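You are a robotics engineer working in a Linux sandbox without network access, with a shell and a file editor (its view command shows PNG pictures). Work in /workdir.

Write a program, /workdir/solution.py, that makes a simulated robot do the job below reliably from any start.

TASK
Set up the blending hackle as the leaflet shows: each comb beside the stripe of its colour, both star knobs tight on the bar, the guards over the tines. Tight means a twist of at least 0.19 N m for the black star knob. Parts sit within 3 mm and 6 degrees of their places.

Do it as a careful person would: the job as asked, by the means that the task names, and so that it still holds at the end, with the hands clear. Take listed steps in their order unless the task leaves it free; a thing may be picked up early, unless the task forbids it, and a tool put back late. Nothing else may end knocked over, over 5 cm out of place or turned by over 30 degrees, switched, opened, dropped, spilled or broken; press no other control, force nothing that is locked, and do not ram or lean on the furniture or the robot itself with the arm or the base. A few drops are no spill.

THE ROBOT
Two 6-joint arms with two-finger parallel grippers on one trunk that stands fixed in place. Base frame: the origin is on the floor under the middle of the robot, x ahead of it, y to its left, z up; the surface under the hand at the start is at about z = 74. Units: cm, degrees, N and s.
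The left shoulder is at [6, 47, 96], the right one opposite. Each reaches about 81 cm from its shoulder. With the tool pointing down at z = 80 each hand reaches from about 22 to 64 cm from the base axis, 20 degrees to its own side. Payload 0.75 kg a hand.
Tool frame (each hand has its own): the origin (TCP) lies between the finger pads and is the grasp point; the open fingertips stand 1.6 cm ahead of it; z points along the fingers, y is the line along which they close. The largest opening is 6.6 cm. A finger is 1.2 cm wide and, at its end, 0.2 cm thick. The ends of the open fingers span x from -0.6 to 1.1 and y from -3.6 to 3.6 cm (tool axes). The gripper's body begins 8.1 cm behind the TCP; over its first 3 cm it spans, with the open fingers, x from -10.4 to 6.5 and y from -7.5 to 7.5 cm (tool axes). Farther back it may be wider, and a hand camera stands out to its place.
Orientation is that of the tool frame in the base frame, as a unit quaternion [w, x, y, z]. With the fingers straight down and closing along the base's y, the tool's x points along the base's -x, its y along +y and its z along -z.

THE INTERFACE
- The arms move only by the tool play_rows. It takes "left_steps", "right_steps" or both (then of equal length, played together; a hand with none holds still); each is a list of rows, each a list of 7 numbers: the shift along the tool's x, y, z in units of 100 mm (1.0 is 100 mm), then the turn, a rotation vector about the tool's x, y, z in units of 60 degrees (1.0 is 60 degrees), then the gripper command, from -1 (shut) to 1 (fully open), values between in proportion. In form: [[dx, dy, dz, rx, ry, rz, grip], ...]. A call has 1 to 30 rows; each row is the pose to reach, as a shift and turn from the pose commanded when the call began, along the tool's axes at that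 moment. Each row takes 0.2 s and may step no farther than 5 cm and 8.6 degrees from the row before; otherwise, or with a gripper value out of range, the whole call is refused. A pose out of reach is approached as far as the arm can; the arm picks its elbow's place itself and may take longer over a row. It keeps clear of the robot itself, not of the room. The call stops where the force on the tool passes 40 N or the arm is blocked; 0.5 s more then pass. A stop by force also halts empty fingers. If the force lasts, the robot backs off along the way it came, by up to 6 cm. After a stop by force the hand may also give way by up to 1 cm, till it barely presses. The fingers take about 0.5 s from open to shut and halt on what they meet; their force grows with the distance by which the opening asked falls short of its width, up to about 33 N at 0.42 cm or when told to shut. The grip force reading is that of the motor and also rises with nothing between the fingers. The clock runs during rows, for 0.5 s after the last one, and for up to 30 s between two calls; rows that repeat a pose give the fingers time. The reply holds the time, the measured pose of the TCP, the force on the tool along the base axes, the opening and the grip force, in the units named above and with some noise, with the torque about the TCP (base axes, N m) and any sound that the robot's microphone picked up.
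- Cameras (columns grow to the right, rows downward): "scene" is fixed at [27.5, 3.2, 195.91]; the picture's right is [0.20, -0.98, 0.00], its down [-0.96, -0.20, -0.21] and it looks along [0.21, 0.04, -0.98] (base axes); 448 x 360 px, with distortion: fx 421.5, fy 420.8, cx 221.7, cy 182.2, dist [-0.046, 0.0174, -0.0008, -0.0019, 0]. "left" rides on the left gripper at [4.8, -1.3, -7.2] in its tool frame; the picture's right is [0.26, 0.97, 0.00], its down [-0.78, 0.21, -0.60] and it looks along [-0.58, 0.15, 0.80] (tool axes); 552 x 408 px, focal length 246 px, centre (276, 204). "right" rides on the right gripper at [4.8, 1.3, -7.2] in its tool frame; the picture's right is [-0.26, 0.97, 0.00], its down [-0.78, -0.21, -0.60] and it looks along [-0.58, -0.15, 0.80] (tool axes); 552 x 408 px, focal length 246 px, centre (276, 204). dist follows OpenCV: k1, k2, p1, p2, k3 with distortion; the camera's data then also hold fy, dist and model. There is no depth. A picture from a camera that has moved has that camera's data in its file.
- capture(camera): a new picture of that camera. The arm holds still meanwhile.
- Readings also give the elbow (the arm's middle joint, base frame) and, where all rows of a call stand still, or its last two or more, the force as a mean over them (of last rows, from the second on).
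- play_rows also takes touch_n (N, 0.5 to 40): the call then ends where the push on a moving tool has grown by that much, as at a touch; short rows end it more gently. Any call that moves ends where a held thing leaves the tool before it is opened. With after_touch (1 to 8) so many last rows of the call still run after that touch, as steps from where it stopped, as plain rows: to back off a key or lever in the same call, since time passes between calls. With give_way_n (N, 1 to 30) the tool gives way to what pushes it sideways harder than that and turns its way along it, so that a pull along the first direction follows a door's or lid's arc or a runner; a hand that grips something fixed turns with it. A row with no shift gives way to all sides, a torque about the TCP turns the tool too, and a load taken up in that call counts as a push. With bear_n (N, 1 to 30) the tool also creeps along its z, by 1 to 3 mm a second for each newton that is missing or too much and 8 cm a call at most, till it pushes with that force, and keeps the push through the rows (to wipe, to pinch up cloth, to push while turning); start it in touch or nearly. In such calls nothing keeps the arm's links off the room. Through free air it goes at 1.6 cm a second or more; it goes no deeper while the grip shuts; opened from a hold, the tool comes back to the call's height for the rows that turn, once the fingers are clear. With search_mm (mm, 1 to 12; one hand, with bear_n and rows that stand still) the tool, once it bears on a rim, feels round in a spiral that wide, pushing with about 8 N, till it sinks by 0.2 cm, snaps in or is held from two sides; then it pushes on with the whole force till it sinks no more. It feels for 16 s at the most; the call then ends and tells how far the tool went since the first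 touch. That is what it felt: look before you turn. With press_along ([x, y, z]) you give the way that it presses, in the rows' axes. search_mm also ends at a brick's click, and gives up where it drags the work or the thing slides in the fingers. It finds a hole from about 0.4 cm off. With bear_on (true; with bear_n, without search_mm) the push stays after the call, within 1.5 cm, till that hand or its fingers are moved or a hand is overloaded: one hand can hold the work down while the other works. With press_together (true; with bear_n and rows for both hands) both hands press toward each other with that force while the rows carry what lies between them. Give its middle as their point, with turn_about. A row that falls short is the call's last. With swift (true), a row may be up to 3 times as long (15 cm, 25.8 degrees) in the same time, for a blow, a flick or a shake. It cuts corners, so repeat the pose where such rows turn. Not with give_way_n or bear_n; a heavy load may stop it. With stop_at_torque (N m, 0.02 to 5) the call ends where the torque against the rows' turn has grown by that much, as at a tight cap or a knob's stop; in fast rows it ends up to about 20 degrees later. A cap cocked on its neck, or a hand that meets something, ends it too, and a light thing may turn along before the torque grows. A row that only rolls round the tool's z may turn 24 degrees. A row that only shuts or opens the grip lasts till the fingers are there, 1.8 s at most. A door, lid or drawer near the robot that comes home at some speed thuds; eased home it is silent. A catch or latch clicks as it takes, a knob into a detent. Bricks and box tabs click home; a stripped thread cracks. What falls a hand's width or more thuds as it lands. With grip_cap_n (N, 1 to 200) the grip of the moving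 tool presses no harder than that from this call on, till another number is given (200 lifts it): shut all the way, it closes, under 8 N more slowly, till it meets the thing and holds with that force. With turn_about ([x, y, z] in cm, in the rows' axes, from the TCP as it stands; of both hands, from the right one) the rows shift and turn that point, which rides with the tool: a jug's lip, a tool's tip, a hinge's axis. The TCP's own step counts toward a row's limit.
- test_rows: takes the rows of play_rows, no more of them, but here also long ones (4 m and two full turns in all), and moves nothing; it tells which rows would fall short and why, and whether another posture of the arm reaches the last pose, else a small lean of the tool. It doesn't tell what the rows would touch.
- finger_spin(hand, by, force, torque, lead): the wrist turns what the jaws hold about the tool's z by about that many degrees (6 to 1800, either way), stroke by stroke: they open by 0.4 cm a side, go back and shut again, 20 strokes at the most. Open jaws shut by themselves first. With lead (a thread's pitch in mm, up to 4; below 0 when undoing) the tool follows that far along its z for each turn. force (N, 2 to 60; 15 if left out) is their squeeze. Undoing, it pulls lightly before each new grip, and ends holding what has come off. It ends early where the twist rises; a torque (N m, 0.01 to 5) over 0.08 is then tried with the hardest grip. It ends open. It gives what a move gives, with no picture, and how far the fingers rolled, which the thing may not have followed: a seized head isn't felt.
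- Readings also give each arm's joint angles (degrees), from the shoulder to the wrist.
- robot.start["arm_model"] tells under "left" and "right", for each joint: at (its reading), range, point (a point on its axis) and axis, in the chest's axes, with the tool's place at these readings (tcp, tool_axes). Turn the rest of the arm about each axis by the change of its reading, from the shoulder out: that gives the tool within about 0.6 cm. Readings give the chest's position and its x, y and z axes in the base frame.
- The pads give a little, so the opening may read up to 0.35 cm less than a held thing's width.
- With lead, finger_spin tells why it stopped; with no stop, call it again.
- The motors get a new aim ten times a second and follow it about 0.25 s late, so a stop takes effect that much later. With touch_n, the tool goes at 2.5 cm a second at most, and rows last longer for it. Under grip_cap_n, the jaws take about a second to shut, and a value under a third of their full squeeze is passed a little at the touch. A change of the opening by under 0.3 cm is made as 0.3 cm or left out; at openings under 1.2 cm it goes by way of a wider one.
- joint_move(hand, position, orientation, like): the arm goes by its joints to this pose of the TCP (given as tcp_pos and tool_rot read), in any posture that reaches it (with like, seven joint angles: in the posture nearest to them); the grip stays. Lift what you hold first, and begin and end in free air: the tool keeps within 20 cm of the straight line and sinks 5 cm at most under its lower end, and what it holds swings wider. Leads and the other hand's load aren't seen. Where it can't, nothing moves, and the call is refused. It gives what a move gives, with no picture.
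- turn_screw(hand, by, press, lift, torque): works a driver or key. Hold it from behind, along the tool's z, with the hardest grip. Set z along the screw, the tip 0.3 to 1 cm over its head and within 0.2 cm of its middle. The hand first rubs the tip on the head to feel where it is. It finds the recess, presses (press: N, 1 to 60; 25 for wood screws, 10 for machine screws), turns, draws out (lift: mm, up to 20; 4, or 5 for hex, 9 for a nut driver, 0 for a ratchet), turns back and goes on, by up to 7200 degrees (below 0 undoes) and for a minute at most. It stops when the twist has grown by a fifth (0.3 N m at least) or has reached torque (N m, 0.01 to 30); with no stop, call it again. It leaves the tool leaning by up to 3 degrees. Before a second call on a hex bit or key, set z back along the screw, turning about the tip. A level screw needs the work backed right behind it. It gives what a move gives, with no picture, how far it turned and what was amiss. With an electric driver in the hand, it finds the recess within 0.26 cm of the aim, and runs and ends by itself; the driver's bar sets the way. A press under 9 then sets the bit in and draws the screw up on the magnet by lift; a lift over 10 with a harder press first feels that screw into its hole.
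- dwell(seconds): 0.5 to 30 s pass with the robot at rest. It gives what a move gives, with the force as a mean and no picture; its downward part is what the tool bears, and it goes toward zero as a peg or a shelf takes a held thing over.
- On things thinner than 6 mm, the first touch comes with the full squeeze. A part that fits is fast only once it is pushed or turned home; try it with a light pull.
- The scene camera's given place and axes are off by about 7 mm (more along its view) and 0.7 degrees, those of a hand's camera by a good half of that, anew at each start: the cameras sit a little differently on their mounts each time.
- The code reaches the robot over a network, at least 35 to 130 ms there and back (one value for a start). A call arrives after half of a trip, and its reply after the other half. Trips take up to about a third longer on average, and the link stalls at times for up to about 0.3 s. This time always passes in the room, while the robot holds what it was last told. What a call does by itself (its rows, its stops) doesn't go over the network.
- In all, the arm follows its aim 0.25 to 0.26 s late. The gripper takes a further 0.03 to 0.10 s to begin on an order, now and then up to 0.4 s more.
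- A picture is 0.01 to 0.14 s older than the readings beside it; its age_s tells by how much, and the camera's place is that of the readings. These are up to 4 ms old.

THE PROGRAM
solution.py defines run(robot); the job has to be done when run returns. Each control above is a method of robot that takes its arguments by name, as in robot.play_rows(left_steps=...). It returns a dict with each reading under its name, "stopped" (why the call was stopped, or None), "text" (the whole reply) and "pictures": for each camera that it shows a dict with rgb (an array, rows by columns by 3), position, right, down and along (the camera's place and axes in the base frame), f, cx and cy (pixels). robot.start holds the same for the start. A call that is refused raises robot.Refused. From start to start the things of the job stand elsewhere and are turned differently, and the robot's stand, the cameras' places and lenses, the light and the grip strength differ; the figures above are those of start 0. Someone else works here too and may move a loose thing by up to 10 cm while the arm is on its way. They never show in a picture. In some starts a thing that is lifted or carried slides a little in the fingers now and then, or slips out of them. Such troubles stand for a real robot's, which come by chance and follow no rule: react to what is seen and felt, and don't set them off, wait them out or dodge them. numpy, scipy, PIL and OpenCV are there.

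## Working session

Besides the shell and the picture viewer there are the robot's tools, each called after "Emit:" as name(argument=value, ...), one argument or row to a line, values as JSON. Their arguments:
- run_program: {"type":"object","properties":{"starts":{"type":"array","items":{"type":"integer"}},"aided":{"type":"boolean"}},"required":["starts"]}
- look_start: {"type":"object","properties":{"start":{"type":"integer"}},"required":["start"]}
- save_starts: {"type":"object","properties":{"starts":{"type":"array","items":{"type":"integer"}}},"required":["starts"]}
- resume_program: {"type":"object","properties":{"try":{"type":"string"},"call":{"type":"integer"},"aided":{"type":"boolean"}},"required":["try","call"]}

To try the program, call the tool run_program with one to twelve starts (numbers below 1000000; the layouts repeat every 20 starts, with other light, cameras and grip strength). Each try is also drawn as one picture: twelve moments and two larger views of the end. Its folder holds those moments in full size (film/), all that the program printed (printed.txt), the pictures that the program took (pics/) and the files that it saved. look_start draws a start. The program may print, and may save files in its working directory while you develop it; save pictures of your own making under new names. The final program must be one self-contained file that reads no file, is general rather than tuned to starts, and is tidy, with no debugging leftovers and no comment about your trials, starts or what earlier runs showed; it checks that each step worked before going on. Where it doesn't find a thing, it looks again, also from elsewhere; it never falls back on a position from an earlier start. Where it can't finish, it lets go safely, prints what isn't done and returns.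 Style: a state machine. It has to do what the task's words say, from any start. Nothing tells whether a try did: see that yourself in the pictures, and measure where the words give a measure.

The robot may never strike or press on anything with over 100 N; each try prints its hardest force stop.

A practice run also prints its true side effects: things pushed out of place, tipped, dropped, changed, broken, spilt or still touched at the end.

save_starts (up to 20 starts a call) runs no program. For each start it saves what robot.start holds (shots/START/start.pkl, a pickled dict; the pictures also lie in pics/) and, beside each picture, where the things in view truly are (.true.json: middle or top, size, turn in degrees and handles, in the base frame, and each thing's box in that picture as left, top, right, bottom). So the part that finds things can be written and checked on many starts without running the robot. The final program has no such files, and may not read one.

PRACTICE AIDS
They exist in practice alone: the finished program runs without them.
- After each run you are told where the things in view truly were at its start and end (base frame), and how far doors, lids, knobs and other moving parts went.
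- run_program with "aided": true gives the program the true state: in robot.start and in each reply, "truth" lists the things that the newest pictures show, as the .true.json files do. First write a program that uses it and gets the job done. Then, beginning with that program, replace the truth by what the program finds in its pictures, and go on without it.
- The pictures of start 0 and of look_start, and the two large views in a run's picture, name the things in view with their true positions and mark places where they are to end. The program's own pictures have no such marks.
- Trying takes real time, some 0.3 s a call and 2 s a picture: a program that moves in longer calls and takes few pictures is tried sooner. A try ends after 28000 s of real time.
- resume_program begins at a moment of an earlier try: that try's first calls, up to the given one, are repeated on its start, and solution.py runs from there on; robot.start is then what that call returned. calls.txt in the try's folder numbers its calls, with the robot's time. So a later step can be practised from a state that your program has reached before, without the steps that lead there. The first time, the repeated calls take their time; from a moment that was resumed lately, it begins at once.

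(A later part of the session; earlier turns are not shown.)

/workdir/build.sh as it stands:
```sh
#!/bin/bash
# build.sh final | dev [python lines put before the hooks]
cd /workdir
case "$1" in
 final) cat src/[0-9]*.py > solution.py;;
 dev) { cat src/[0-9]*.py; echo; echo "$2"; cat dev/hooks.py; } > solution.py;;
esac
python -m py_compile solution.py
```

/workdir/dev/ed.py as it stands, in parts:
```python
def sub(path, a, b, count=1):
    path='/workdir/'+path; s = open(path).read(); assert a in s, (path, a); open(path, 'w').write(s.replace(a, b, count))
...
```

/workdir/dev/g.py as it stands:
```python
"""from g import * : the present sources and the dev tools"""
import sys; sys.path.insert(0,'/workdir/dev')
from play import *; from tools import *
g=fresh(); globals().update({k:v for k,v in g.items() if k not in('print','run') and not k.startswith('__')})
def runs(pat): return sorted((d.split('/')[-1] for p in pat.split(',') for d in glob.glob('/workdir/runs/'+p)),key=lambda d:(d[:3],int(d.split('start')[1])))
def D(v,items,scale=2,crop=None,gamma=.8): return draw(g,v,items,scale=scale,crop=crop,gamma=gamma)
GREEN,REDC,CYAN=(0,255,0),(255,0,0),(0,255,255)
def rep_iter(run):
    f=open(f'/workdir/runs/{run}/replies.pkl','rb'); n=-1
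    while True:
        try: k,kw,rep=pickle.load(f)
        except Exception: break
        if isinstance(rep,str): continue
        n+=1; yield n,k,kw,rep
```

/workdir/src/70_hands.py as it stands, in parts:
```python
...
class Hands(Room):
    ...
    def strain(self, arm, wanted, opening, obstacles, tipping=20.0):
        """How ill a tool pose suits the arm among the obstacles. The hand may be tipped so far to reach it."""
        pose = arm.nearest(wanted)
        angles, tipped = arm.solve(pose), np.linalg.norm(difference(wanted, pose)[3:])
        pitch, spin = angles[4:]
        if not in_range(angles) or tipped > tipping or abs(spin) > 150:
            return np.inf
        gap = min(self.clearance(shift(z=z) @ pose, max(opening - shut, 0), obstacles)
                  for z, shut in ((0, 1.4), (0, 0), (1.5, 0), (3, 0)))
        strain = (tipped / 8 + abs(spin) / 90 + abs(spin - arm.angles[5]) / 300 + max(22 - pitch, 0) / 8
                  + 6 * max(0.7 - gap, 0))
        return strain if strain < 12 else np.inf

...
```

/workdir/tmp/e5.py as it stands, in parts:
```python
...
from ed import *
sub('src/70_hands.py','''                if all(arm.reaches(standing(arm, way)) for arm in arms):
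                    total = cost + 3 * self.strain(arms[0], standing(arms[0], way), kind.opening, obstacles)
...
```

```bash
cd /workdir && cat src/90_job.py
```

```text
# ------------------------------------------------------------------ the job

FIRM = (0.3, 0.23)  # N m, over the twist that a knob is to have: at first, and for fingers that slip before that
FIRM_STROKES = 3  # so many strokes have to meet it
KNOB_RIM, KNOB_REST = STUD_TOP - BAR_HEIGHT, 0.6  # over its seat: on top of the stud, and on the thread's start
TURNING_DEPTH = 0.87  # the fingers turn a knob by its lobes, and keep well off the bar
NEAR_SEAT = 0.22  # a knob that is seen no higher over its seat may be on the bar
GUARD_RIM, GUARD_REST = GUARD_HEIGHT - GUARD_ROOF, 0.4  # over its seat: on top of the tines, and nearly down on them
GUARD_GRASPS = [(GUARD_GRIP, lean) for lean in (LEAN, 6, 20, 0, 30)] + [(2.5, lean) for lean in (20, 27, 34)]
SHALLOW_DEPTH = 0.85  # the fingers take a guard on its side in a tray from above the tray's rim and ribs
LIGHT_DEPTH = 1.1  # the fingers move a hanging guard by its top, and so keep off the other one
GUARD_SHIFT, GUARD_ROLL = 0.2, 3.5  # a guard that is farther off lengthwise, or rolled more, is adjusted
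EASY_REACH = 57.0  # this far from its shoulder a hand still reaches the table upright
SETBACKS, MOST_PULLS, MOST_TRIES, MOST_STEPS = 20, 30, 16, 250


class State(enum.Enum):
    CALIBRATE, SURVEY, CHOOSE, STAGE, TOW, COMB, BAR, KNOB, TIGHTEN, GUARD, ADJUST = range(11)
    INSPECT, RECOVER, FINISH, END = range(11, 15)


STEPS = {BLUE_COMB: State.COMB, RED_COMB: State.COMB, BAR: State.BAR, KNOB: State.KNOB, GUARD: State.GUARD}


class Job(Hands):
    """The state machine. Each state has a method of its name, which checks its work and gives the next state."""

    def __init__(self, robot):
        super().__init__(robot)
        self.robot = robot
        self.kind = None  # of the part that is next by the leaflet
        self.slack = []  # the knobs that are on their studs and not tight yet
        self.towed_to = None
        self.pulls = self.low_strokes = self.firm_strokes = self.setbacks = 0

    def run(self):
        state = State.CALIBRATE
        for count in itertools.count():
            state = self.step(state if count < MOST_STEPS else State.FINISH)
            if state is State.END:
                break

    def step(self, state):
        try:
            return getattr(self, state.name.lower())()
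        except (Trouble, self.robot.Refused, ValueError, LookupError) as trouble:
            print(f"{state.name.lower()}: {trouble}")
            self.setbacks += 1
            if state is State.FINISH:
                return State.END
            if self.setbacks >= SETBACKS:
                return State.FINISH
            return State.CHOOSE if isinstance(trouble, Rethink) else State.RECOVER

    def calibrate(self):
        for arm in self.arms:
            if not arm.find_fingers(self.robot.start["pictures"][arm.name]):
                arm.go(lookout(arm, 0), straight=False)
                arm.find_fingers(self.robot.capture(camera=arm.name)["pictures"][arm.name])
        return State.SURVEY

    def survey(self):
        self.park(*self.arms)
        for arm in self.arms:
            arm.opening = OPEN
        views = self.look_round()
        if self.kind:
            self.review([self.kind])
            if self.empty_seats(BAR):
                self.review(list(SEATS)[:list(SEATS).index(self.kind)])
        self.take_stock(views)
        return State.CHOOSE

    def review(self, kinds):
        """Looks anew which seats of these kinds are taken."""
        views = []
        for kind in kinds:
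            for seat in SEATS[kind]:
                known = self.sitter(kind, seat)
                pose = self.seated(kind, seat, [] if kind is GUARD else views, but=self.loose)
                if known and pose is None:
                    self.unseat(known)
                    self.slack = [knob for knob in self.slack if knob is not known]
                elif known and kind is GUARD:
                    known.pose = pose
                elif pose is not None and not known:
                    self.fitted.append(Part(kind, seat if kind is KNOB else pose))
                    self.slack += self.fitted[-1:] * (kind is KNOB)

    def unseat(self, part):
        """Has a fitted part count as loose again, so that it is put on once more."""
        part.pose = self.block @ part.pose
        self.fitted.remove(part)
        self.loose.append(part)

    def askew(self, tries=MOST_TRIES):
        """The guards on the tines, tried less often than this, that are not well within their bounds."""
        return [part for part in self.fitted if part.kind is GUARD and part.tries < tries and (
            abs(part.pose[0, 3]) > GUARD_SHIFT or tilt_of(part.pose) > GUARD_ROLL)]

    def choose(self):
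        if self.askew():
            return State.ADJUST
        self.kind = KNOB if self.slack else next((kind for kind in SEATS if self.empty_seats(kind)), None)
        if self.kind is None:
            return State.INSPECT
        if self.parts(KNOB) and not self.knob_at_hand() and not self.slack and (self.kind is KNOB or self.setbacks < 2):
            return State.STAGE
        if self.towed_to is None or not within(self.block, self.towed_to, 4, 10):
            return State.TOW
        if self.slack:
            return State.TIGHTEN
        if not self.parts(self.kind):
            raise Trouble(f"no {self.kind.name} is to be seen")
        return STEPS[self.kind]

    # -- the block

    def tow(self):
        """One step towards having the block where both arms reach all of its places."""
        fault, pull = Tow(self).plan()
        for bar in self.parts(BAR):
            if self.pulls < MOST_PULLS and Tow(self, [bar]).plan()[0] < fault - 0.5:
                self.pulls += 1
                return self.pass_on(self.nearest_arm(bar.pose), bar, flat(self.front + 20, self.wall + 8, TABLE, 0))
        if pull is None or self.pulls >= MOST_PULLS:
            self.towed_to = self.block
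            return State.CHOOSE
        self.pulls += 1
        self.pull(*pull)
        return State.TOW

    def pull(self, side, end, heading, length):
        """Drags the block by a stud, with the fingers closing along the way."""
        arm, way = self.left if side > 0 else self.right, turn(z=heading)[:3, 0]
        handle = shift(end * STUD_X, 0, 1.25 + BAR_HEIGHT * (not self.empty_seats(BAR)))
        point = (self.block @ handle)[:3, 3]
        bearing = arm.bearing(point)
        facing = bearing + wrap(heading + 90 - bearing, 180)
        # A nearly straight arm feels its own friction as a large force, so the hand leans till the elbow is bent.
        most = 42 - 16 * abs(np.cos(np.radians(heading - bearing)))
        lean = next((lean for lean in range(0, 44, 2) if min(
            arm.solve(hand_pose(point + step, facing, lean, bearing))[2] for step in (0, length * way))
            > (55 if lean < most else 36)), 44)
        lift = 0.012 * lean * abs(np.cos(np.radians(heading - bearing)))

        def grasp(block):
            return hand_pose((block @ handle)[:3, 3] + [0, 0, lift], facing, lean, bearing) @ shift(z=0.85)

        self.make_way(arm)
        arm.opening = 4.0
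        self.travel({arm: arm.nearest(grasp(self.block) @ shift(z=-6))})
        before = self.block
        start = grasp(self.see_seat(arm.view(), np.eye(4)))
        if not within(before, self.block, 1.5, 4):
            return
        grip([arm], 2.2)
        arm.go(start @ shift(z=-2.5), start, speed=1.0)
        grip([arm], 0)
        force, origin, stops = np.zeros(3), arm.tips, 0
        for step in range(int(length / 2) + 6):
            gone = (arm.tips - origin) @ way
            if gone > length - 0.6 or arm.width < 0.3 or stops > 2:
                break
            goal = arm.nearest(shift(*way * min(gone + min(0.7 + 0.5 * step, 2), length)) @ start)
            stops += not arm.go(goal, speed=0.8, free=False, push=np.r_[force[:2], 7], may_stop=True)
            force = arm.push()
        arm.go(arm.pose, free=False)
        grip([arm], 2.4)
        self.block = shift(*(arm.tips - origin)[:2]) @ self.block
        self.calibration.add("block", self.block)
        arm.opening = 4.0
        arm.go(arm.nearest(arm.pose @ shift(z=-3)), speed=1.5)
        self.travel({arm: lookout(arm, 3)})
        self.see_seat(arm.view(), np.eye(4))

    # -- the parts

    def relay(self, kind):
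        """The place behind the block where the hands pass a part to each other."""
        along = self.block @ turn(z=0 if self.block[1, 0] > 0 else 180)
        return along @ shift(0, -RELAY, TABLE - BLOCK_TOP + kind.height)

    def pass_on(self, arm, part, wish, cramp=None):
        """Moves a part to free ground near the wish."""
        grasps = self.grasps_towards(arm, part, wish)
        if grasps is None:
            raise Trouble(f"the fingers can't get at the {part.kind.name}")
        self.make_way(arm)
        self.take(part, {arm: grasps})
        self.put_down(wish, cramp)
        return State.CHOOSE

    def knob_arm(self):
        """The hand that is to fit the next knob. Each serves the stud on its side, the left one first."""
        seats = self.empty_seats(KNOB)
        return self.left if len(seats) > 1 else self.nearest_arm(self.block @ seats[0])

    def knob_at_hand(self):
        arm, knob = self.knob_arm(), self.queue(KNOB)[0]
        return (arm.distance(knob.pose[:3, 3]) < EASY_REACH and arm.side * knob.pose[1, 3] > 22
                and not toppled(knob.pose) and self.grasp_for(arm, knob, KNOB.grasps(LEAN)) is not None)

    def stage(self):
        """One step towards having the next knob upright beside the hand that is to fit it.

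        That is done early, since the hands pass it to each other where the block and its tines will be."""
        arm, knob = self.knob_arm(), self.queue(KNOB)[0]
        beside = flat(self.front + 8, 52 * arm.side, TABLE + KNOB.height, 0)
        if self.grasps_towards(arm, knob, beside):
            return self.pass_on(arm, knob, beside)
        between = flat(self.front + 5, 0, TABLE + KNOB.height, 0) if self.towed_to is None else self.relay(KNOB)
        return self.pass_on(self.other(arm), knob, shift(y=2 * arm.side) @ between)

    def turned_for(self, arm, seat):
        """The seat, turned the way that suits the hand that holds its part."""
        ways = [seat @ turn(z=angle) for angle in arm.part.kind.turns]
        best = self.easiest(arm, [self.block @ way @ inverse(arm.hold) for way in ways], 0)
        if best is None:
            raise Trouble(f"the {arm.part.kind.name}'s place is out of reach")
        return ways[best]

    def confirm(self, arm, seat):
        """Lets go of the held part and looks whether it sits in its seat. Then it counts as fitted."""
        part = self.let_go()
        pose = self.seated(part.kind, seat, [], arm, [part])
        if pose is None:
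            raise Trouble(f"the {part.kind.name} does not sit in its place")
        self.loose.remove(part)
        self.fitted.append(part)
        part.pose = pose

    def queue(self, kind):
        """The loose parts of a kind in their turn: any that lies on the block, then the nearest to their hand."""
        arms = [self.knob_arm()] if kind is KNOB else self.arms
        return sorted(self.parts(kind),
                      key=lambda part: (not part.on_block(), min(arm.distance(part.pose[:3, 3]) for arm in arms)))

    def comb(self):
        """Fills the farthest empty pocket, with a comb that the hand can take at the lean that it needs there."""
        combs = self.queue(self.kind)
        arm = self.nearest_arm(combs[0].pose)
        seat = max(self.empty_seats(self.kind), key=lambda seat: arm.distance((self.block @ seat)[:3, 3]))
        lean = next((lean for lean in range(4, 44, 2) if any(
            arm.reaches(self.block @ seat @ shift(z=2.5) @ grasp) for grasp in self.kind.grasps(lean))), 44) + 3
        grasps = self.kind.grasps(lean)
        comb = next((comb for comb in combs if self.grasp_for(arm, comb, grasps) is not None), None)
        if comb is None:
            return self.pass_on(arm, combs[0], flat(47, 54 * arm.side, TABLE + self.kind.height, 0))
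        self.make_way(arm)
        self.take(comb, {arm: grasps})
        seat = self.turned_for(arm, seat)
        place = self.block @ seat
        self.approach(seat, POCKET_DEPTH, 0.5 * np.sign((arm.shoulder - place[:3, 3]) @ place[:3, 0]))
        self.lower(seat, POCKET_DEPTH, snug=False)
        self.confirm(arm, seat)
        return State.CHOOSE

    def bar(self):
        """Takes the bar with both hands. Unless it lies well for that, one hand first puts it behind the block."""
        def leftwards(pose):
            return pose @ turn(z=0 if pose[1, 0] > 0 else 180)

        def cramp(pose):
            return sum(self.strain(arm, leftwards(pose) @ grasp, BAR.opening, obstacles, 1)
                       for arm, (grasp,) in choices.items())

        bar = self.queue(BAR)[0]
        bar.pose, obstacles = leftwards(bar.pose), self.obstacles([bar])
        choices = {self.right: BAR.grasps(BAR_LEAN, -BAR_GRIP)[:1], self.left: BAR.grasps(BAR_LEAN, -BAR_GRIP)[1:]}
        if cramp(bar.pose) > 4 + 2 * bar.tries:
            bar.tries += 1
            return self.pass_on(self.nearest_arm(bar.pose), bar, self.relay(BAR), cramp)
        self.take(bar, choices)
        seat = SEATS[BAR][0] @ turn(z=0 if self.block[1, 0] > 0 else 180)
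        self.approach(seat, STUD_TOP)
        self.lower(seat, STUD_TOP, feel=True)
        self.confirm(self.right, seat)
        return State.CHOOSE

    def knob(self):
        arm, knob = self.knob_arm(), self.queue(KNOB)[0]
        seat = max(self.empty_seats(KNOB), key=lambda seat: arm.side * (self.block @ seat)[1, 3])
        self.make_way(arm)
        self.take(knob, {arm: KNOB.grasps(LEAN)})
        held = seat @ turn(z=180 * (seat[0, 3] > 0) + yaw_of(KNOB.grasps(LEAN)[0] @ arm.hold))
        self.approach(held, KNOB_RIM)
        self.lower(held, KNOB_RIM, KNOB_REST, feel=True)
        self.stroke(arm, arm.pose @ arm.hold @ turn(z=-STROKE) @ inverse(arm.hold), KNOB_REST)
        self.slack.append(knob)
        self.fitted.append(knob)
        knob.pose, arm.part = seat @ shift(z=KNOB_REST), None
        return State.TIGHTEN

    def stroke(self, arm, goal, height):
        """Turns the knob in the fingers, and counts the stroke if the wrist met a firm twist with the knob on the bar.

        While it is high on its thread they press it down, lest it be lifted off. Only a slow stroke feels the twist."""
        low, firm = height < NEAR_SEAT, float(np.interp(self.low_strokes, (11, 16), FIRM))
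        arm.go(goal, speed=1.2 if low else 3.5, free=False, push=np.array([0, 0, -4.0 * (height > 0.3)]),
               may_stop=True, stop_at_torque=firm)
        if low:
            self.low_strokes += 1
            self.firm_strokes += "torque" in (arm.reply["stopped"] or "") or arm.twist() > firm

    def tighten(self):
        """Turns a knob down its stud, stroke by stroke, till the wrist feels the twist that it is to have."""
        knob = self.slack[0]
        seat = flat(*knob.pose[:2, 3], SEATS[KNOB][0][2, 3], 180 * (knob.pose[0, 3] > 0))
        place, height = self.block @ seat, knob.pose[2, 3] - seat[2, 3]
        arm = self.nearest_arm(place)

        def grasp(angle):
            return arm.nearest(place @ shift(z=height) @ turn(z=angle) @ KNOB.grasps(LEAN, depth=TURNING_DEPTH)[0])

        if arm.opening > 0:
            self.make_way(arm)
            arm.opening = KNOB.opening
            self.travel({arm: arm.nearest(shift(z=3) @ grasp(0))})
            place = self.see_seat(arm.view(), seat)
            arm.go(grasp(0), speed=1.0)
        for _ in range(50):
            grip([arm], KNOB.width + 0.9)
            arm.go(grasp(STROKE))
            view = arm.view()
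            place = self.see_seat(view, seat)
            fit = KNOB.fit_seated(view, place @ shift(z=height), self.screens([knob]))
            if fit.share < 0.45:
                raise Trouble("the knob is not on its stud")
            height = difference(place, fit.pose)[2]
            knob.pose = seat @ shift(z=height)
            for _ in range(3):
                if not within(arm.pose, grasp(STROKE), 0.3, 5):
                    arm.go(grasp(STROKE))
            grip([arm], 0)
            self.stroke(arm, grasp(-STROKE), height)
            if self.firm_strokes >= FIRM_STROKES or not KNOB.fills(arm.width):
                break
        held = KNOB.fills(arm.width)
        grip([arm], KNOB.width + 0.9 if held else 0)
        if held:
            arm.go(grasp(0))
        self.rise([arm], 3)
        grip([arm], KNOB.opening)
        if self.firm_strokes < FIRM_STROKES:
            raise Rethink("the knob is not tight yet")
        self.slack.remove(knob)
        self.low_strokes = self.firm_strokes = 0
        return State.CHOOSE

    def guard(self):
        """Covers the farther row of tines first, with the nearer guard unless the other may lie on it.

        A guard that has fallen is turned upright on the way."""
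        guards = self.queue(GUARD)
        guard = guards[0] if guards[0].pose[2, 3] > guards[-1].pose[2, 3] - 0.6 else guards[-1]
        arm = self.nearest_arm(guard.pose)
        seat = max(self.empty_seats(GUARD), key=lambda seat: (self.block @ seat)[0, 3])
        depth = SHALLOW_DEPTH if guard.kind is SIDEWAYS and self.in_tray(guard.pose) else None
        roll = np.degrees(np.arcsin(guard.pose[2, 1]))
        options = [[shift(z=-0.8) @ turn(x=-np.sign(roll) * back) @ shift(z=0.8) @ grasp
                    for grasp in guard.kind.grasps(lean, -x, depth)]
                   for x, lean in GUARD_GRASPS for back in np.arange(0, abs(roll) + 4, 12)]
        grasps = [grasp for pair in options for grasp in pair if pair is options[0] or any(
            arm.reaches(self.block @ seat @ shift(z=3) @ way) for way in pair)]
        if self.grasp_for(arm, guard, grasps) is None:
            return self.pass_on(arm, guard, shift(y=10 * arm.side) @ self.relay(guard.kind))
        self.make_way(arm)
        self.take(guard, {arm: grasps})
        while guard.kind is not GUARD:
            arm = self.roll_over(arm)
        seat = self.turned_for(arm, seat)
        self.approach(seat, GUARD_RIM)
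        self.lower(seat, GUARD_RIM, GUARD_REST)
        self.centre(self.aim(seat))
        self.confirm(arm, seat)
        return State.CHOOSE

    def adjust(self):
        """Brings a guard that hangs off the middle of its tines nearer to it: first lengthwise, then across."""
        guard = self.askew()[0]
        guard.tries += 1
        seat = min(SEATS[GUARD], key=lambda seat: apart(seat, guard.pose))
        arm, screens = self.nearest_arm(self.block @ seat), self.screens([guard, BLOCK])
        hanging = GUARD.facing(self.block @ guard.pose, arm)
        way = 0 if abs(guard.pose[0, 3]) > GUARD_SHIFT else int(np.sign(hanging[2, 1]))
        grasps = [shift(y=0.2 * way) @ GUARD.grasps(lean, depth=LIGHT_DEPTH)[0] for lean in range(12, 44, 3)]
        farthest = GUARD.plumb(hanging) @ shift(1, 0, 3)
        grasp = next((grasp for grasp in grasps if arm.reaches(farthest @ grasp)), grasps[-1])
        self.make_way(arm)
        arm.opening = min(GUARD_WIDTH + 1 + 2 * GUARD_WEIGHT * abs(hanging[2, 1]), GUARD.opening + 0.2)
        self.travel({arm: shift(z=1.6) @ GUARD.plumb(hanging) @ grasp})
        hanging = GUARD.follow(arm.view(), hanging, screens)
        self.move_over(self.centre({arm: GUARD.plumb(hanging) @ grasp}), [shift()], 0.4)
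        if way:
            self.push_across(arm, hanging, way, guard.leads[way], screens)
        else:
            grip([arm], 0)
            arm.go(shift(z=0.2) @ shift(*-guard.pose[0, 3] * self.block[:3, 0]) @ arm.pose, speed=0.3, free=False)
            grip([arm], GUARD.opening)
        self.rise([arm], 2.5)
        pose = self.seated(GUARD, seat, [], arm)
        if pose is None:
            raise Trouble("the guard does not sit in its place")
        guard.pose = pose
        if way:
            guard.leads[way] += 0.5 * way * GUARD.facing(self.block @ pose, arm)[2, 1] * (GUARD_WEIGHT - GUARD_ROOF)
        return State.CHOOSE

    @staticmethod
    def push_across(arm, hanging, way, lead, screens):
        """Pushes a guard to where it hangs level: the hand stands beyond that and shuts part way, so one finger pushes.

        The fingers are finer than the arm's joints. These settle once they have moved, so that is done first."""
        wide = arm.opening
        grip([arm], wide - 0.4)
        grip([arm], wide)
        plumb = GUARD.plumb(GUARD.follow(arm.view(), hanging, screens))
        beyond = way * apply(inverse(plumb), arm.tips)[1] - lead
        grip([arm], np.clip(GUARD_WIDTH + 2 * beyond, GUARD_WIDTH, wide - 0.3))
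        grip([arm], wide)

    # -- the end

    def inspect(self):
        """Looks over all seats once more. A guard that has come off or hangs askew is put on again."""
        self.kind = GUARD
        self.review([kind for kind in SEATS if kind is not BAR])
        lacking = [kind for kind in SEATS if self.empty_seats(kind)]
        if lacking:
            return State.SURVEY if lacking == [GUARD] else State.FINISH
        return State.ADJUST if self.askew() else State.FINISH

    def recover(self):
        """Puts back what is held and gets the hands clear, so that the table can be looked over anew."""
        for holder in self.holders()[:1]:
            part = holder.part
            with contextlib.suppress(Trouble):
                if not any(part.kind.fills(arm.width) for arm in self.holders()):
                    self.let_go()
                elif part.on_block():
                    self.put_down(flat(self.front + 10, 35 * holder.side, TABLE + part.kind.height, yaw_of(part.pose)))
                else:
                    self.set_down(lambda arm: part.pose @ inverse(arm.hold))
        if self.holders():
            self.let_go()
        for arm in self.arms:
            if arm.opening == 0:
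                grip([arm], arm.width + 1.4)
        return State.SURVEY

    def finish(self):
        self.recover()
        self.park(*self.arms)
        left = [f"{len(self.empty_seats(kind))} x {kind.name} not fitted" for kind in SEATS if self.empty_seats(kind)]
        left += ["a knob is not tight"] * bool(self.slack) + ["a guard hangs askew"] * bool(self.askew(np.inf))
        print("Not done: " + ", ".join(left) if left else "The hackle is set up.")
        return State.END


def run(robot):
    Job(robot).run()
```

```bash
cd /workdir && cat tmp/c9.py; cat dev/hooks.py; cat dev/sum.sh
```

```text
import sys; sys.path.insert(0,'/workdir/dev')
from g import *
for run,N in (('042_start613',(583,585,613,641,781)),('041_start510',(42,))):
  for j,v,loc in moments(g,run,lambda k,c:k in N):
    p=loc['part']; a=v.arm
    p.pose=j.sight(type('A',(),{'view':lambda s:v})(),p)
    for it in range(2):
        G=j.grasp_for(a,p,KNOB.grasps(LEAN)); P=p.pose@G
        print(v.n,p.pose[:3,3],'tilt %.0f'%tilt_of(p.pose),'closing',P[:3,1],'gaps',[round(j.clearance(P,o,j.obstacles([p])),2) for o in (3.9,2.5)],'tray yaw %.0f'%yaw_of(j.trays[-1]))
        j.failures.append(P)

# ---- dev hooks
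import pickle as _pickle, time as _time, traceback as _tb, sys as _sys, copyreg as _cr
np.set_printoptions(linewidth=220, suppress=True, precision=2)
_logf = None
_T0 = _time.time()
VIEWS = []; FITS = []
STOP = globals().get('STOP')
def LOG(*a):
    global _logf
    if _logf is None: _logf = open(globals().get('LOGNAME', 'log.txt'), 'w')
    print(*a, file=_logf, flush=True)
class Recorder:
    def __init__(s, robot):
        s._r = robot; s.start = robot.start; s.Refused = robot.Refused; s.n = 0
        s._f = open('replies.pkl', 'wb') if getattr(robot, 'replay', False) is not True else None
        s._dump(('start', {}, dict(robot.start)))
    def _dump(s, x):
        if s._f: _pickle.dump(x, s._f); s._f.flush()
    def __getattr__(s, k):
        def call(**kw):
            try: rep = getattr(s._r, k)(**kw)
            except s.Refused as e:
                s._dump((k, kw, str(e))); LOG('REFUSED', k, e); raise
            s.n += 1; s._dump((k, kw, dict(rep)))
            if k not in ('play_rows', 'capture') or rep.get('stopped'): LOG('#%d' % s.n, 'STOP', k, {a: b for a, b in kw.items() if 'steps' not in a}, rep['text'].split('\n')[0][:300])
            if 'sound' in rep['text'] or 'heard' in rep['text']: LOG('#%d' % s.n, 'SOUND', [l for l in rep['text'].split('\n') if 'sound' in l or 'heard' in l])
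            return rep
        return call
_drive, _view, _grip, _fit = drive, Arm.view, grip, fit_pose
def drive(paths, free=True, **o):
    r = _drive(paths, free, **o)
    for s, path in paths.items():
        want = s.pose_at(path[-1])
        LOG('    #%d t%.0f' % (s.robot.n, s.reply['clock']), s.name[0], 'rows', len(path), 'tip', s.tips, 'miss', s.tips - (want @ TIPS)[:3, 3], 'lean %.0f' % (180 - tilt_of(s.pose)), 'w', s.width, 'F', s.reply[s.name + '_contact_force'], '' if free else 'push %s twist %.2f' % (s.push(), s.twist()))
    return r
def _view2(s, picture=None):
    v = _view(s, picture); v.n = s.robot.n; v.width = s.width
    if getattr(s.robot._r, 'replay', False) is True: VIEWS.append(v)
    if 'JOB' in globals() and globals().get('VIEWFILE', s.robot._f):
        import zlib
        fr = _sys._getframe(1); chain = []; loc = {}
        while fr:
            chain.append(fr.f_code.co_name)
            for k in ('seat', 'rim', 'rest'):
                if k in fr.f_locals: loc.setdefault(k, fr.f_locals[k])
            for k in ('part', 'knob'):
                if isinstance(fr.f_locals.get(k), Part): loc.setdefault('part', id(fr.f_locals[k]))
            fr = fr.f_back
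        with open(globals().get('VIEWFILE', 'views.pkl'), 'ab') as f: _pickle.dump((v.n, s.name, [c for c in chain if c not in ('outer', '<dictcomp>')][:4], loc, zlib.compress(_pickle.dumps(_state(JOB)))), f)
    return v
def fit_pose(views, model, pose, sigma, reaches=(6, 4, 3, 2, 1.5), screens=(), prior=None, contrast=5.0):
    f = _fit(views, model, pose, sigma, reaches, screens, prior, contrast); f.views, f.model, f.screens, f.guess = views, model, screens, pose
    return f
def grip(arms, opening):
    _grip(arms, opening)
    for s in arms: LOG('    #%d grip' % s.robot.n, s.name[0], '%.1f' % opening, '->', s.width, s.reply[s.name + '_grip_force'])
Arm.view = _view2
def _P(p): return '%s yaw %.0f tilt %.0f' % (p[:3, 3], yaw_of(p), tilt_of(p))
def _watch(cls, name, tell):
    """logs a method's local variables when it ends"""
    inner = getattr(cls, name)
    def outer(*a, **k):
        got = {}
        def prof(fr, ev, arg):
            if ev == 'return' and fr.f_code is inner.__code__: got.update(fr.f_locals)
        def tr(fr, ev, arg):
            if fr.f_code is inner.__code__:
                fr.f_trace_lines = False
                def loc(fr, ev, arg):
                    if ev == 'return': got.update(fr.f_locals)
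                    return loc
                _sys.settrace(lambda *x: None); return loc
        old = _sys.gettrace(); _sys.settrace(tr); r = None
        try:
            r = inner(*a, **k); return r
        finally:
            _sys.settrace(old)
            try:
                L = type('L', (), got); f = got.get('fit'); v = got.get('view')
                if f is not None and v is not None and VIEWS: FITS.append((name, v, f))
                LOG('  ' + name, '#%d%s' % (v.n, v.arm.name[0]) if v is not None else '', 'share %.2f n %d' % (f.share, f.count) if f is not None else '', tell(L, r))
            except Exception as e: LOG('  ' + name, 'log failed', repr(e))
    setattr(cls, name, outer)
_watch(Room, 'see_block', lambda L, r: 'NONE' if r is None else '%s surprise %.0f resid %s' % (_P(L.self.block), 0, difference(L.self.block, L.seen)))
_watch(Room, 'see_tray', lambda L, r: _P(L.fit.pose) + ' surprise %.0f' % getattr(L.self.calibration, 'surprise', -1))
_watch(Room, 'spot', lambda L, r: L.kind.name + ' edge %.1f ' % L.self.edge + ''.join('\n      %s %.2f %d' % (_P(f.pose), f.share, f.count) for f in L.fits) + '\n      -> %d' % len(r))
_watch(Room, 'spot_fallen', lambda L, r: ''.join('\n      %s %s support %.2f' % (f.kind.name, _P(f.pose), s) for s, f in L.scores) + ' guesses %s' % [(*q[:2, 3].round().tolist(), round(yaw_of(q))) for q in L.guesses] + '\n      -> %d' % len(r))
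_watch(Hands, 'roll_over', lambda L, r: 'ROLL angle %d form %s seen %s off %s' % (L.angle, L.form.name, L.form.name, difference(L.pose, L.fit.pose)))
_watch(Hands, 'meeting', lambda L, r: 'MEET %s ease %.1f' % (_P(L.best), L.ease(L.best)))
_watch(Hands, 'sight', lambda L, r: '%s %s off %s' % (L.fit.kind.name, _P(L.fit.pose), difference(L.part.pose, L.fit.pose)))
_watch(Hands, 'see_held', lambda L, r: '%s moved %s' % (L.kind.name, difference(L.arm.taken, L.arm.hold)))
_watch(Hands, 'aim', lambda L, r: 'MISS %s' % (' '.join(str(L.self.miss(*x)) for x in r.items()) + (' split %.2f' % np.ptp(list(L.misses.values()))) * (len(r) > 1) if r else None))
_watch(Hands, 'centre', lambda L, r: 'CENTRE %d %s' % (L._, ' '.join(str(L.self.miss(*x)) for x in L.goals.items())))
_watch(Hands, 'lower', lambda L, r: 'LOWER %s attempt %d %s' % (L.self.holders()[0].part.kind.name, L.attempt, ' '.join(str(L.self.miss(*x)) for x in L.goals.items())))
_watch(Hands, 'seated', lambda L, r: 'CONFIRM %s %s shares %s views %d %s' % (L.kind.name, r is not None, np.array(L.shares), len(L.views), difference(L.view.block @ L.seat, L.fit.pose)))
_watch(KnobKind, 'fit_seated', lambda L, r: 'KNOB %.2f %d z %.2f' % (r.share, r.count, r.pose[2, 3] - 80.6))
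_watch(GuardKind, 'follow', lambda L, r: 'FOLLOW roll %.1f moved %s tips %s' % (np.degrees(L.pose[2, 1]), difference(L.pose, L.fit.pose), apply(inverse(GUARD.plumb(L.fit.pose)), L.view.arm.tips)))
_watch(Job, 'adjust', lambda L, r: 'ADJUST way %d leads %s now x %.2f roll %.1f' % (L.way, np.array(list(L.guard.leads.values())), L.guard.pose[0, 3], np.degrees(GUARD.facing(L.self.block @ L.guard.pose, L.arm)[2, 1])))
_watch(Job, 'tighten', lambda L, r: 'TIGHT height %.2f' % L.height)
_watch(Arm, 'feel', lambda L, r: 'FEEL %s %s' % (L.self.tips, L.self.reply['text'].split('\n')[-1][:300]))
_watch(Job, 'pull', lambda L, r: 'PULL %s lean %d gone %.1f' % (np.array([L.side, L.end, L.heading, L.length]), L.lean, getattr(L, 'gone', -1)))
_watch(Job, 'askew', lambda L, r: 'ASKEW %d %s' % (len(r), [(p.pose[:2, 3], round(float(np.degrees(p.pose[1, 2])), 1), p.tries) for p in L.self.fitted if p.kind is GUARD]) if any(p.kind is GUARD for p in L.self.fitted) else '')
_watch(Tow, 'plan', lambda L, r: 'fault %.1f %s' % r)
for _n, _t in globals().get('WATCH', {}).items(): _watch(*_n, _t)
_step = Job.step
class _Pick(_pickle.Pickler):
    def persistent_id(s, o):
        if isinstance(o, Recorder): return 'robot'
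        if isinstance(o, Kind): return o.name
        if isinstance(o, type) and o.__name__ in ('Job', 'Arm', 'Part', 'Calibration'): return 'class ' + o.__name__
def _state(j):
    """plain data of a job"""
    parts = {id(p): p for p in j.loose + j.fitted + [a.part for a in j.arms if a.part]}
    def enc(o):
        if isinstance(o, Part): return ('part', id(o))
        if isinstance(o, Kind): return ('kind', o.name)
        if isinstance(o, list): return [enc(x) for x in o]
        return o
    d = lambda o, skip: {k: enc(v) for k, v in vars(o).items() if k not in skip}
    return dict(job=d(j, ('arms', 'left', 'right', 'robot', 'calibration')), arms=[d(a, ('robot', 'reply')) for a in j.arms],
                cal=d(j.calibration, ('arms',)), parts={k: d(p, ()) for k, p in parts.items()})
def _restore(j, st):
    kinds = {f.name: f for k in SEATS for f in k.forms}; parts = {k: Part.__new__(Part) for k in st['parts']}
    def dec(o):
        if isinstance(o, tuple) and len(o) == 2 and isinstance(o[0], str) and o[0] == 'part': return parts[o[1]]
        if isinstance(o, tuple) and len(o) == 2 and isinstance(o[0], str) and o[0] == 'kind': return kinds[o[1]]
        if isinstance(o, list): return [dec(x) for x in o]
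        return o
    for p in parts.values(): Part.__init__(p, None, None)
    for o, d in [(j, st['job']), (j.calibration, st['cal']), *zip(j.arms, st['arms']), *((parts[k], d) for k, d in st['parts'].items())]:
        vars(o).update({k: dec(v) for k, v in d.items()})
    return parts
def _step2(s, state):
    LOG('=== %s #%d t%.0f real %.0f' % (state.name, s.robot.n, max(a.reply['clock'] for a in s.arms), _time.time() - _T0))
    if s.robot._f and state is not State.CHOOSE:
        with open('states.pkl', 'ab') as f: _pickle.dump((s.robot.n, state.name, _state(s)), f)
    if STOP and STOP(s, state): return State.END
    return _step(s, state)
Job.step = _step2
_print = print
def print(*a, **k):
    if 'file' not in k: LOG('!!!', *a)
    _print(*a, **k)
def run(robot):
    global JOB
    r = Recorder(robot)
    try:
        JOB = Job(r)
        if 'RESUME' in globals():
            import base64
            n, name, st = _pickle.loads(base64.b64decode(RESUME)); _restore(JOB, st); r.n = n; state = State[name]
            r.start = dict(r.start, pictures={h: robot.capture(camera=h)['pictures'][h] for h in ('left', 'right')})
            while state is not State.END: state = JOB.step(state)
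        else: JOB.run()
    except Exception as e:
        if type(e).__name__ == 'EndOfReplay': raise
        LOG(_tb.format_exc()); print('EXC', repr(e))
    LOG('real time %.0f' % (_time.time() - _T0))
#!/bin/bash
# sum.sh 'glob' [from state regex] : the main events of runs
for d in /workdir/runs/$1; do echo "#### $(basename $d)"; grep -E "^===|!!!|STOP|SOUND|EXC|Error|TIGHT " $d/log.txt | grep -v "CHOOSE\|stop_at_torque" | sed 's/  */ /g; s/\[ /[/g; s/ t[0-9]* real.*//; s/=== /|/; s/|COMB #/c/; s/|TOW #/t/' | cut -c1-110 | head -${2:-60} | tr '\n' ' ' | sed 's/|CALIBRATE #0 |SURVEY #0 //'; echo; done
```

```bash
cd /workdir && cat dev/ed.py | head -20 && python - <<'E'
import sys; sys.path.insert(0,'dev')
from ed import *
sub('src/70_hands.py',"        return strain if strain < 12 else np.inf","        return strain + 3 * (gap < 0) if strain < 12 else np.inf")
E
./build.sh dev "STOP = lambda j, s: j.setbacks > 9 or max(a.reply['clock'] for a in j.arms) > 2800" && timeout 550 python tmp/c9.py
```

```text
def sub(path, a, b, count=1):
    path='/workdir/'+path; s = open(path).read(); assert a in s, (path, a); open(path, 'w').write(s.replace(a, b, count))
def between(path, a, b, new):
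    path='/workdir/'+path; s = open(path).read(); i = s.index(a); j = s.index(b, i) if b else len(s); open(path, 'w').write(s[:i] + new + s[j:])
583 [ 43.41 -50.47  76.  ] tilt 46 closing [ 0.95  0.31 -0.  ] gaps [np.float64(0.65), np.float64(0.7)] tray yaw 5
583 [ 43.41 -50.47  76.  ] tilt 46 closing [ 0.95  0.31 -0.  ] gaps [np.float64(0.65), np.float64(0.7)] tray yaw 5
585 [ 43.44 -49.56  76.14] tilt 47 closing [ 1.  0. -0.] gaps [np.float64(0.67), np.float64(0.72)] tray yaw 5
585 [ 43.44 -49.56  76.14] tilt 47 closing [ 1.  0. -0.] gaps [np.float64(0.67), np.float64(0.72)] tray yaw 5
613 [ 42.89 -49.76  75.84] tilt 0 closing [-1.    0.07 -0.  ] gaps [np.float64(0.29), np.float64(0.39)] tray yaw 5
613 [ 42.89 -49.76  75.84] tilt 0 closing [ 0.07  1.   -0.  ] gaps [np.float64(0.09), np.float64(-0.11)] tray yaw 5
641 [ 42.68 -49.61  75.99] tilt 2 closing [-1.   -0.01  0.02] gaps [np.float64(0.32), np.float64(0.37)] tray yaw 5
641 [ 42.68 -49.61  75.99] tilt 2 closing [-0.01  1.    0.03] gaps [np.float64(0.25), np.float64(-0.14)] tray yaw 5
781 [ 43.31 -49.01  75.82] tilt 1 closing [-1.   -0.    0.01] gaps [np.float64(0.41), np.float64(0.46)] tray yaw 4
781 [ 43.31 -49.01  75.82] tilt 1 closing [-0.    1.    0.01] gaps [np.float64(0.16), np.float64(-0.08)] tray yaw 4
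42 [ 47.64 -46.85  75.62] tilt 46 closing [-0.86 -0.52 -0.  ] gaps [np.float64(-0.08), np.float64(-0.04)] tray yaw -5
42 [ 47.64 -46.85  75.62] tilt 46 closing [-0.86 -0.52 -0.  ] gaps [np.float64(-0.08), np.float64(-0.04)] tray yaw -5
```

```bash
cd /workdir && rm -rf src_v10 && cp -r src src_v10 && ./build.sh dev "STOP = lambda j, s: j.setbacks > 9 or max(a.reply['clock'] for a in j.arms) > 2800" && df -h /workdir | tail -1 && du -sh runs
```

```text
/dev/vda        252G   27G   56G  33% /
25G	runs
```

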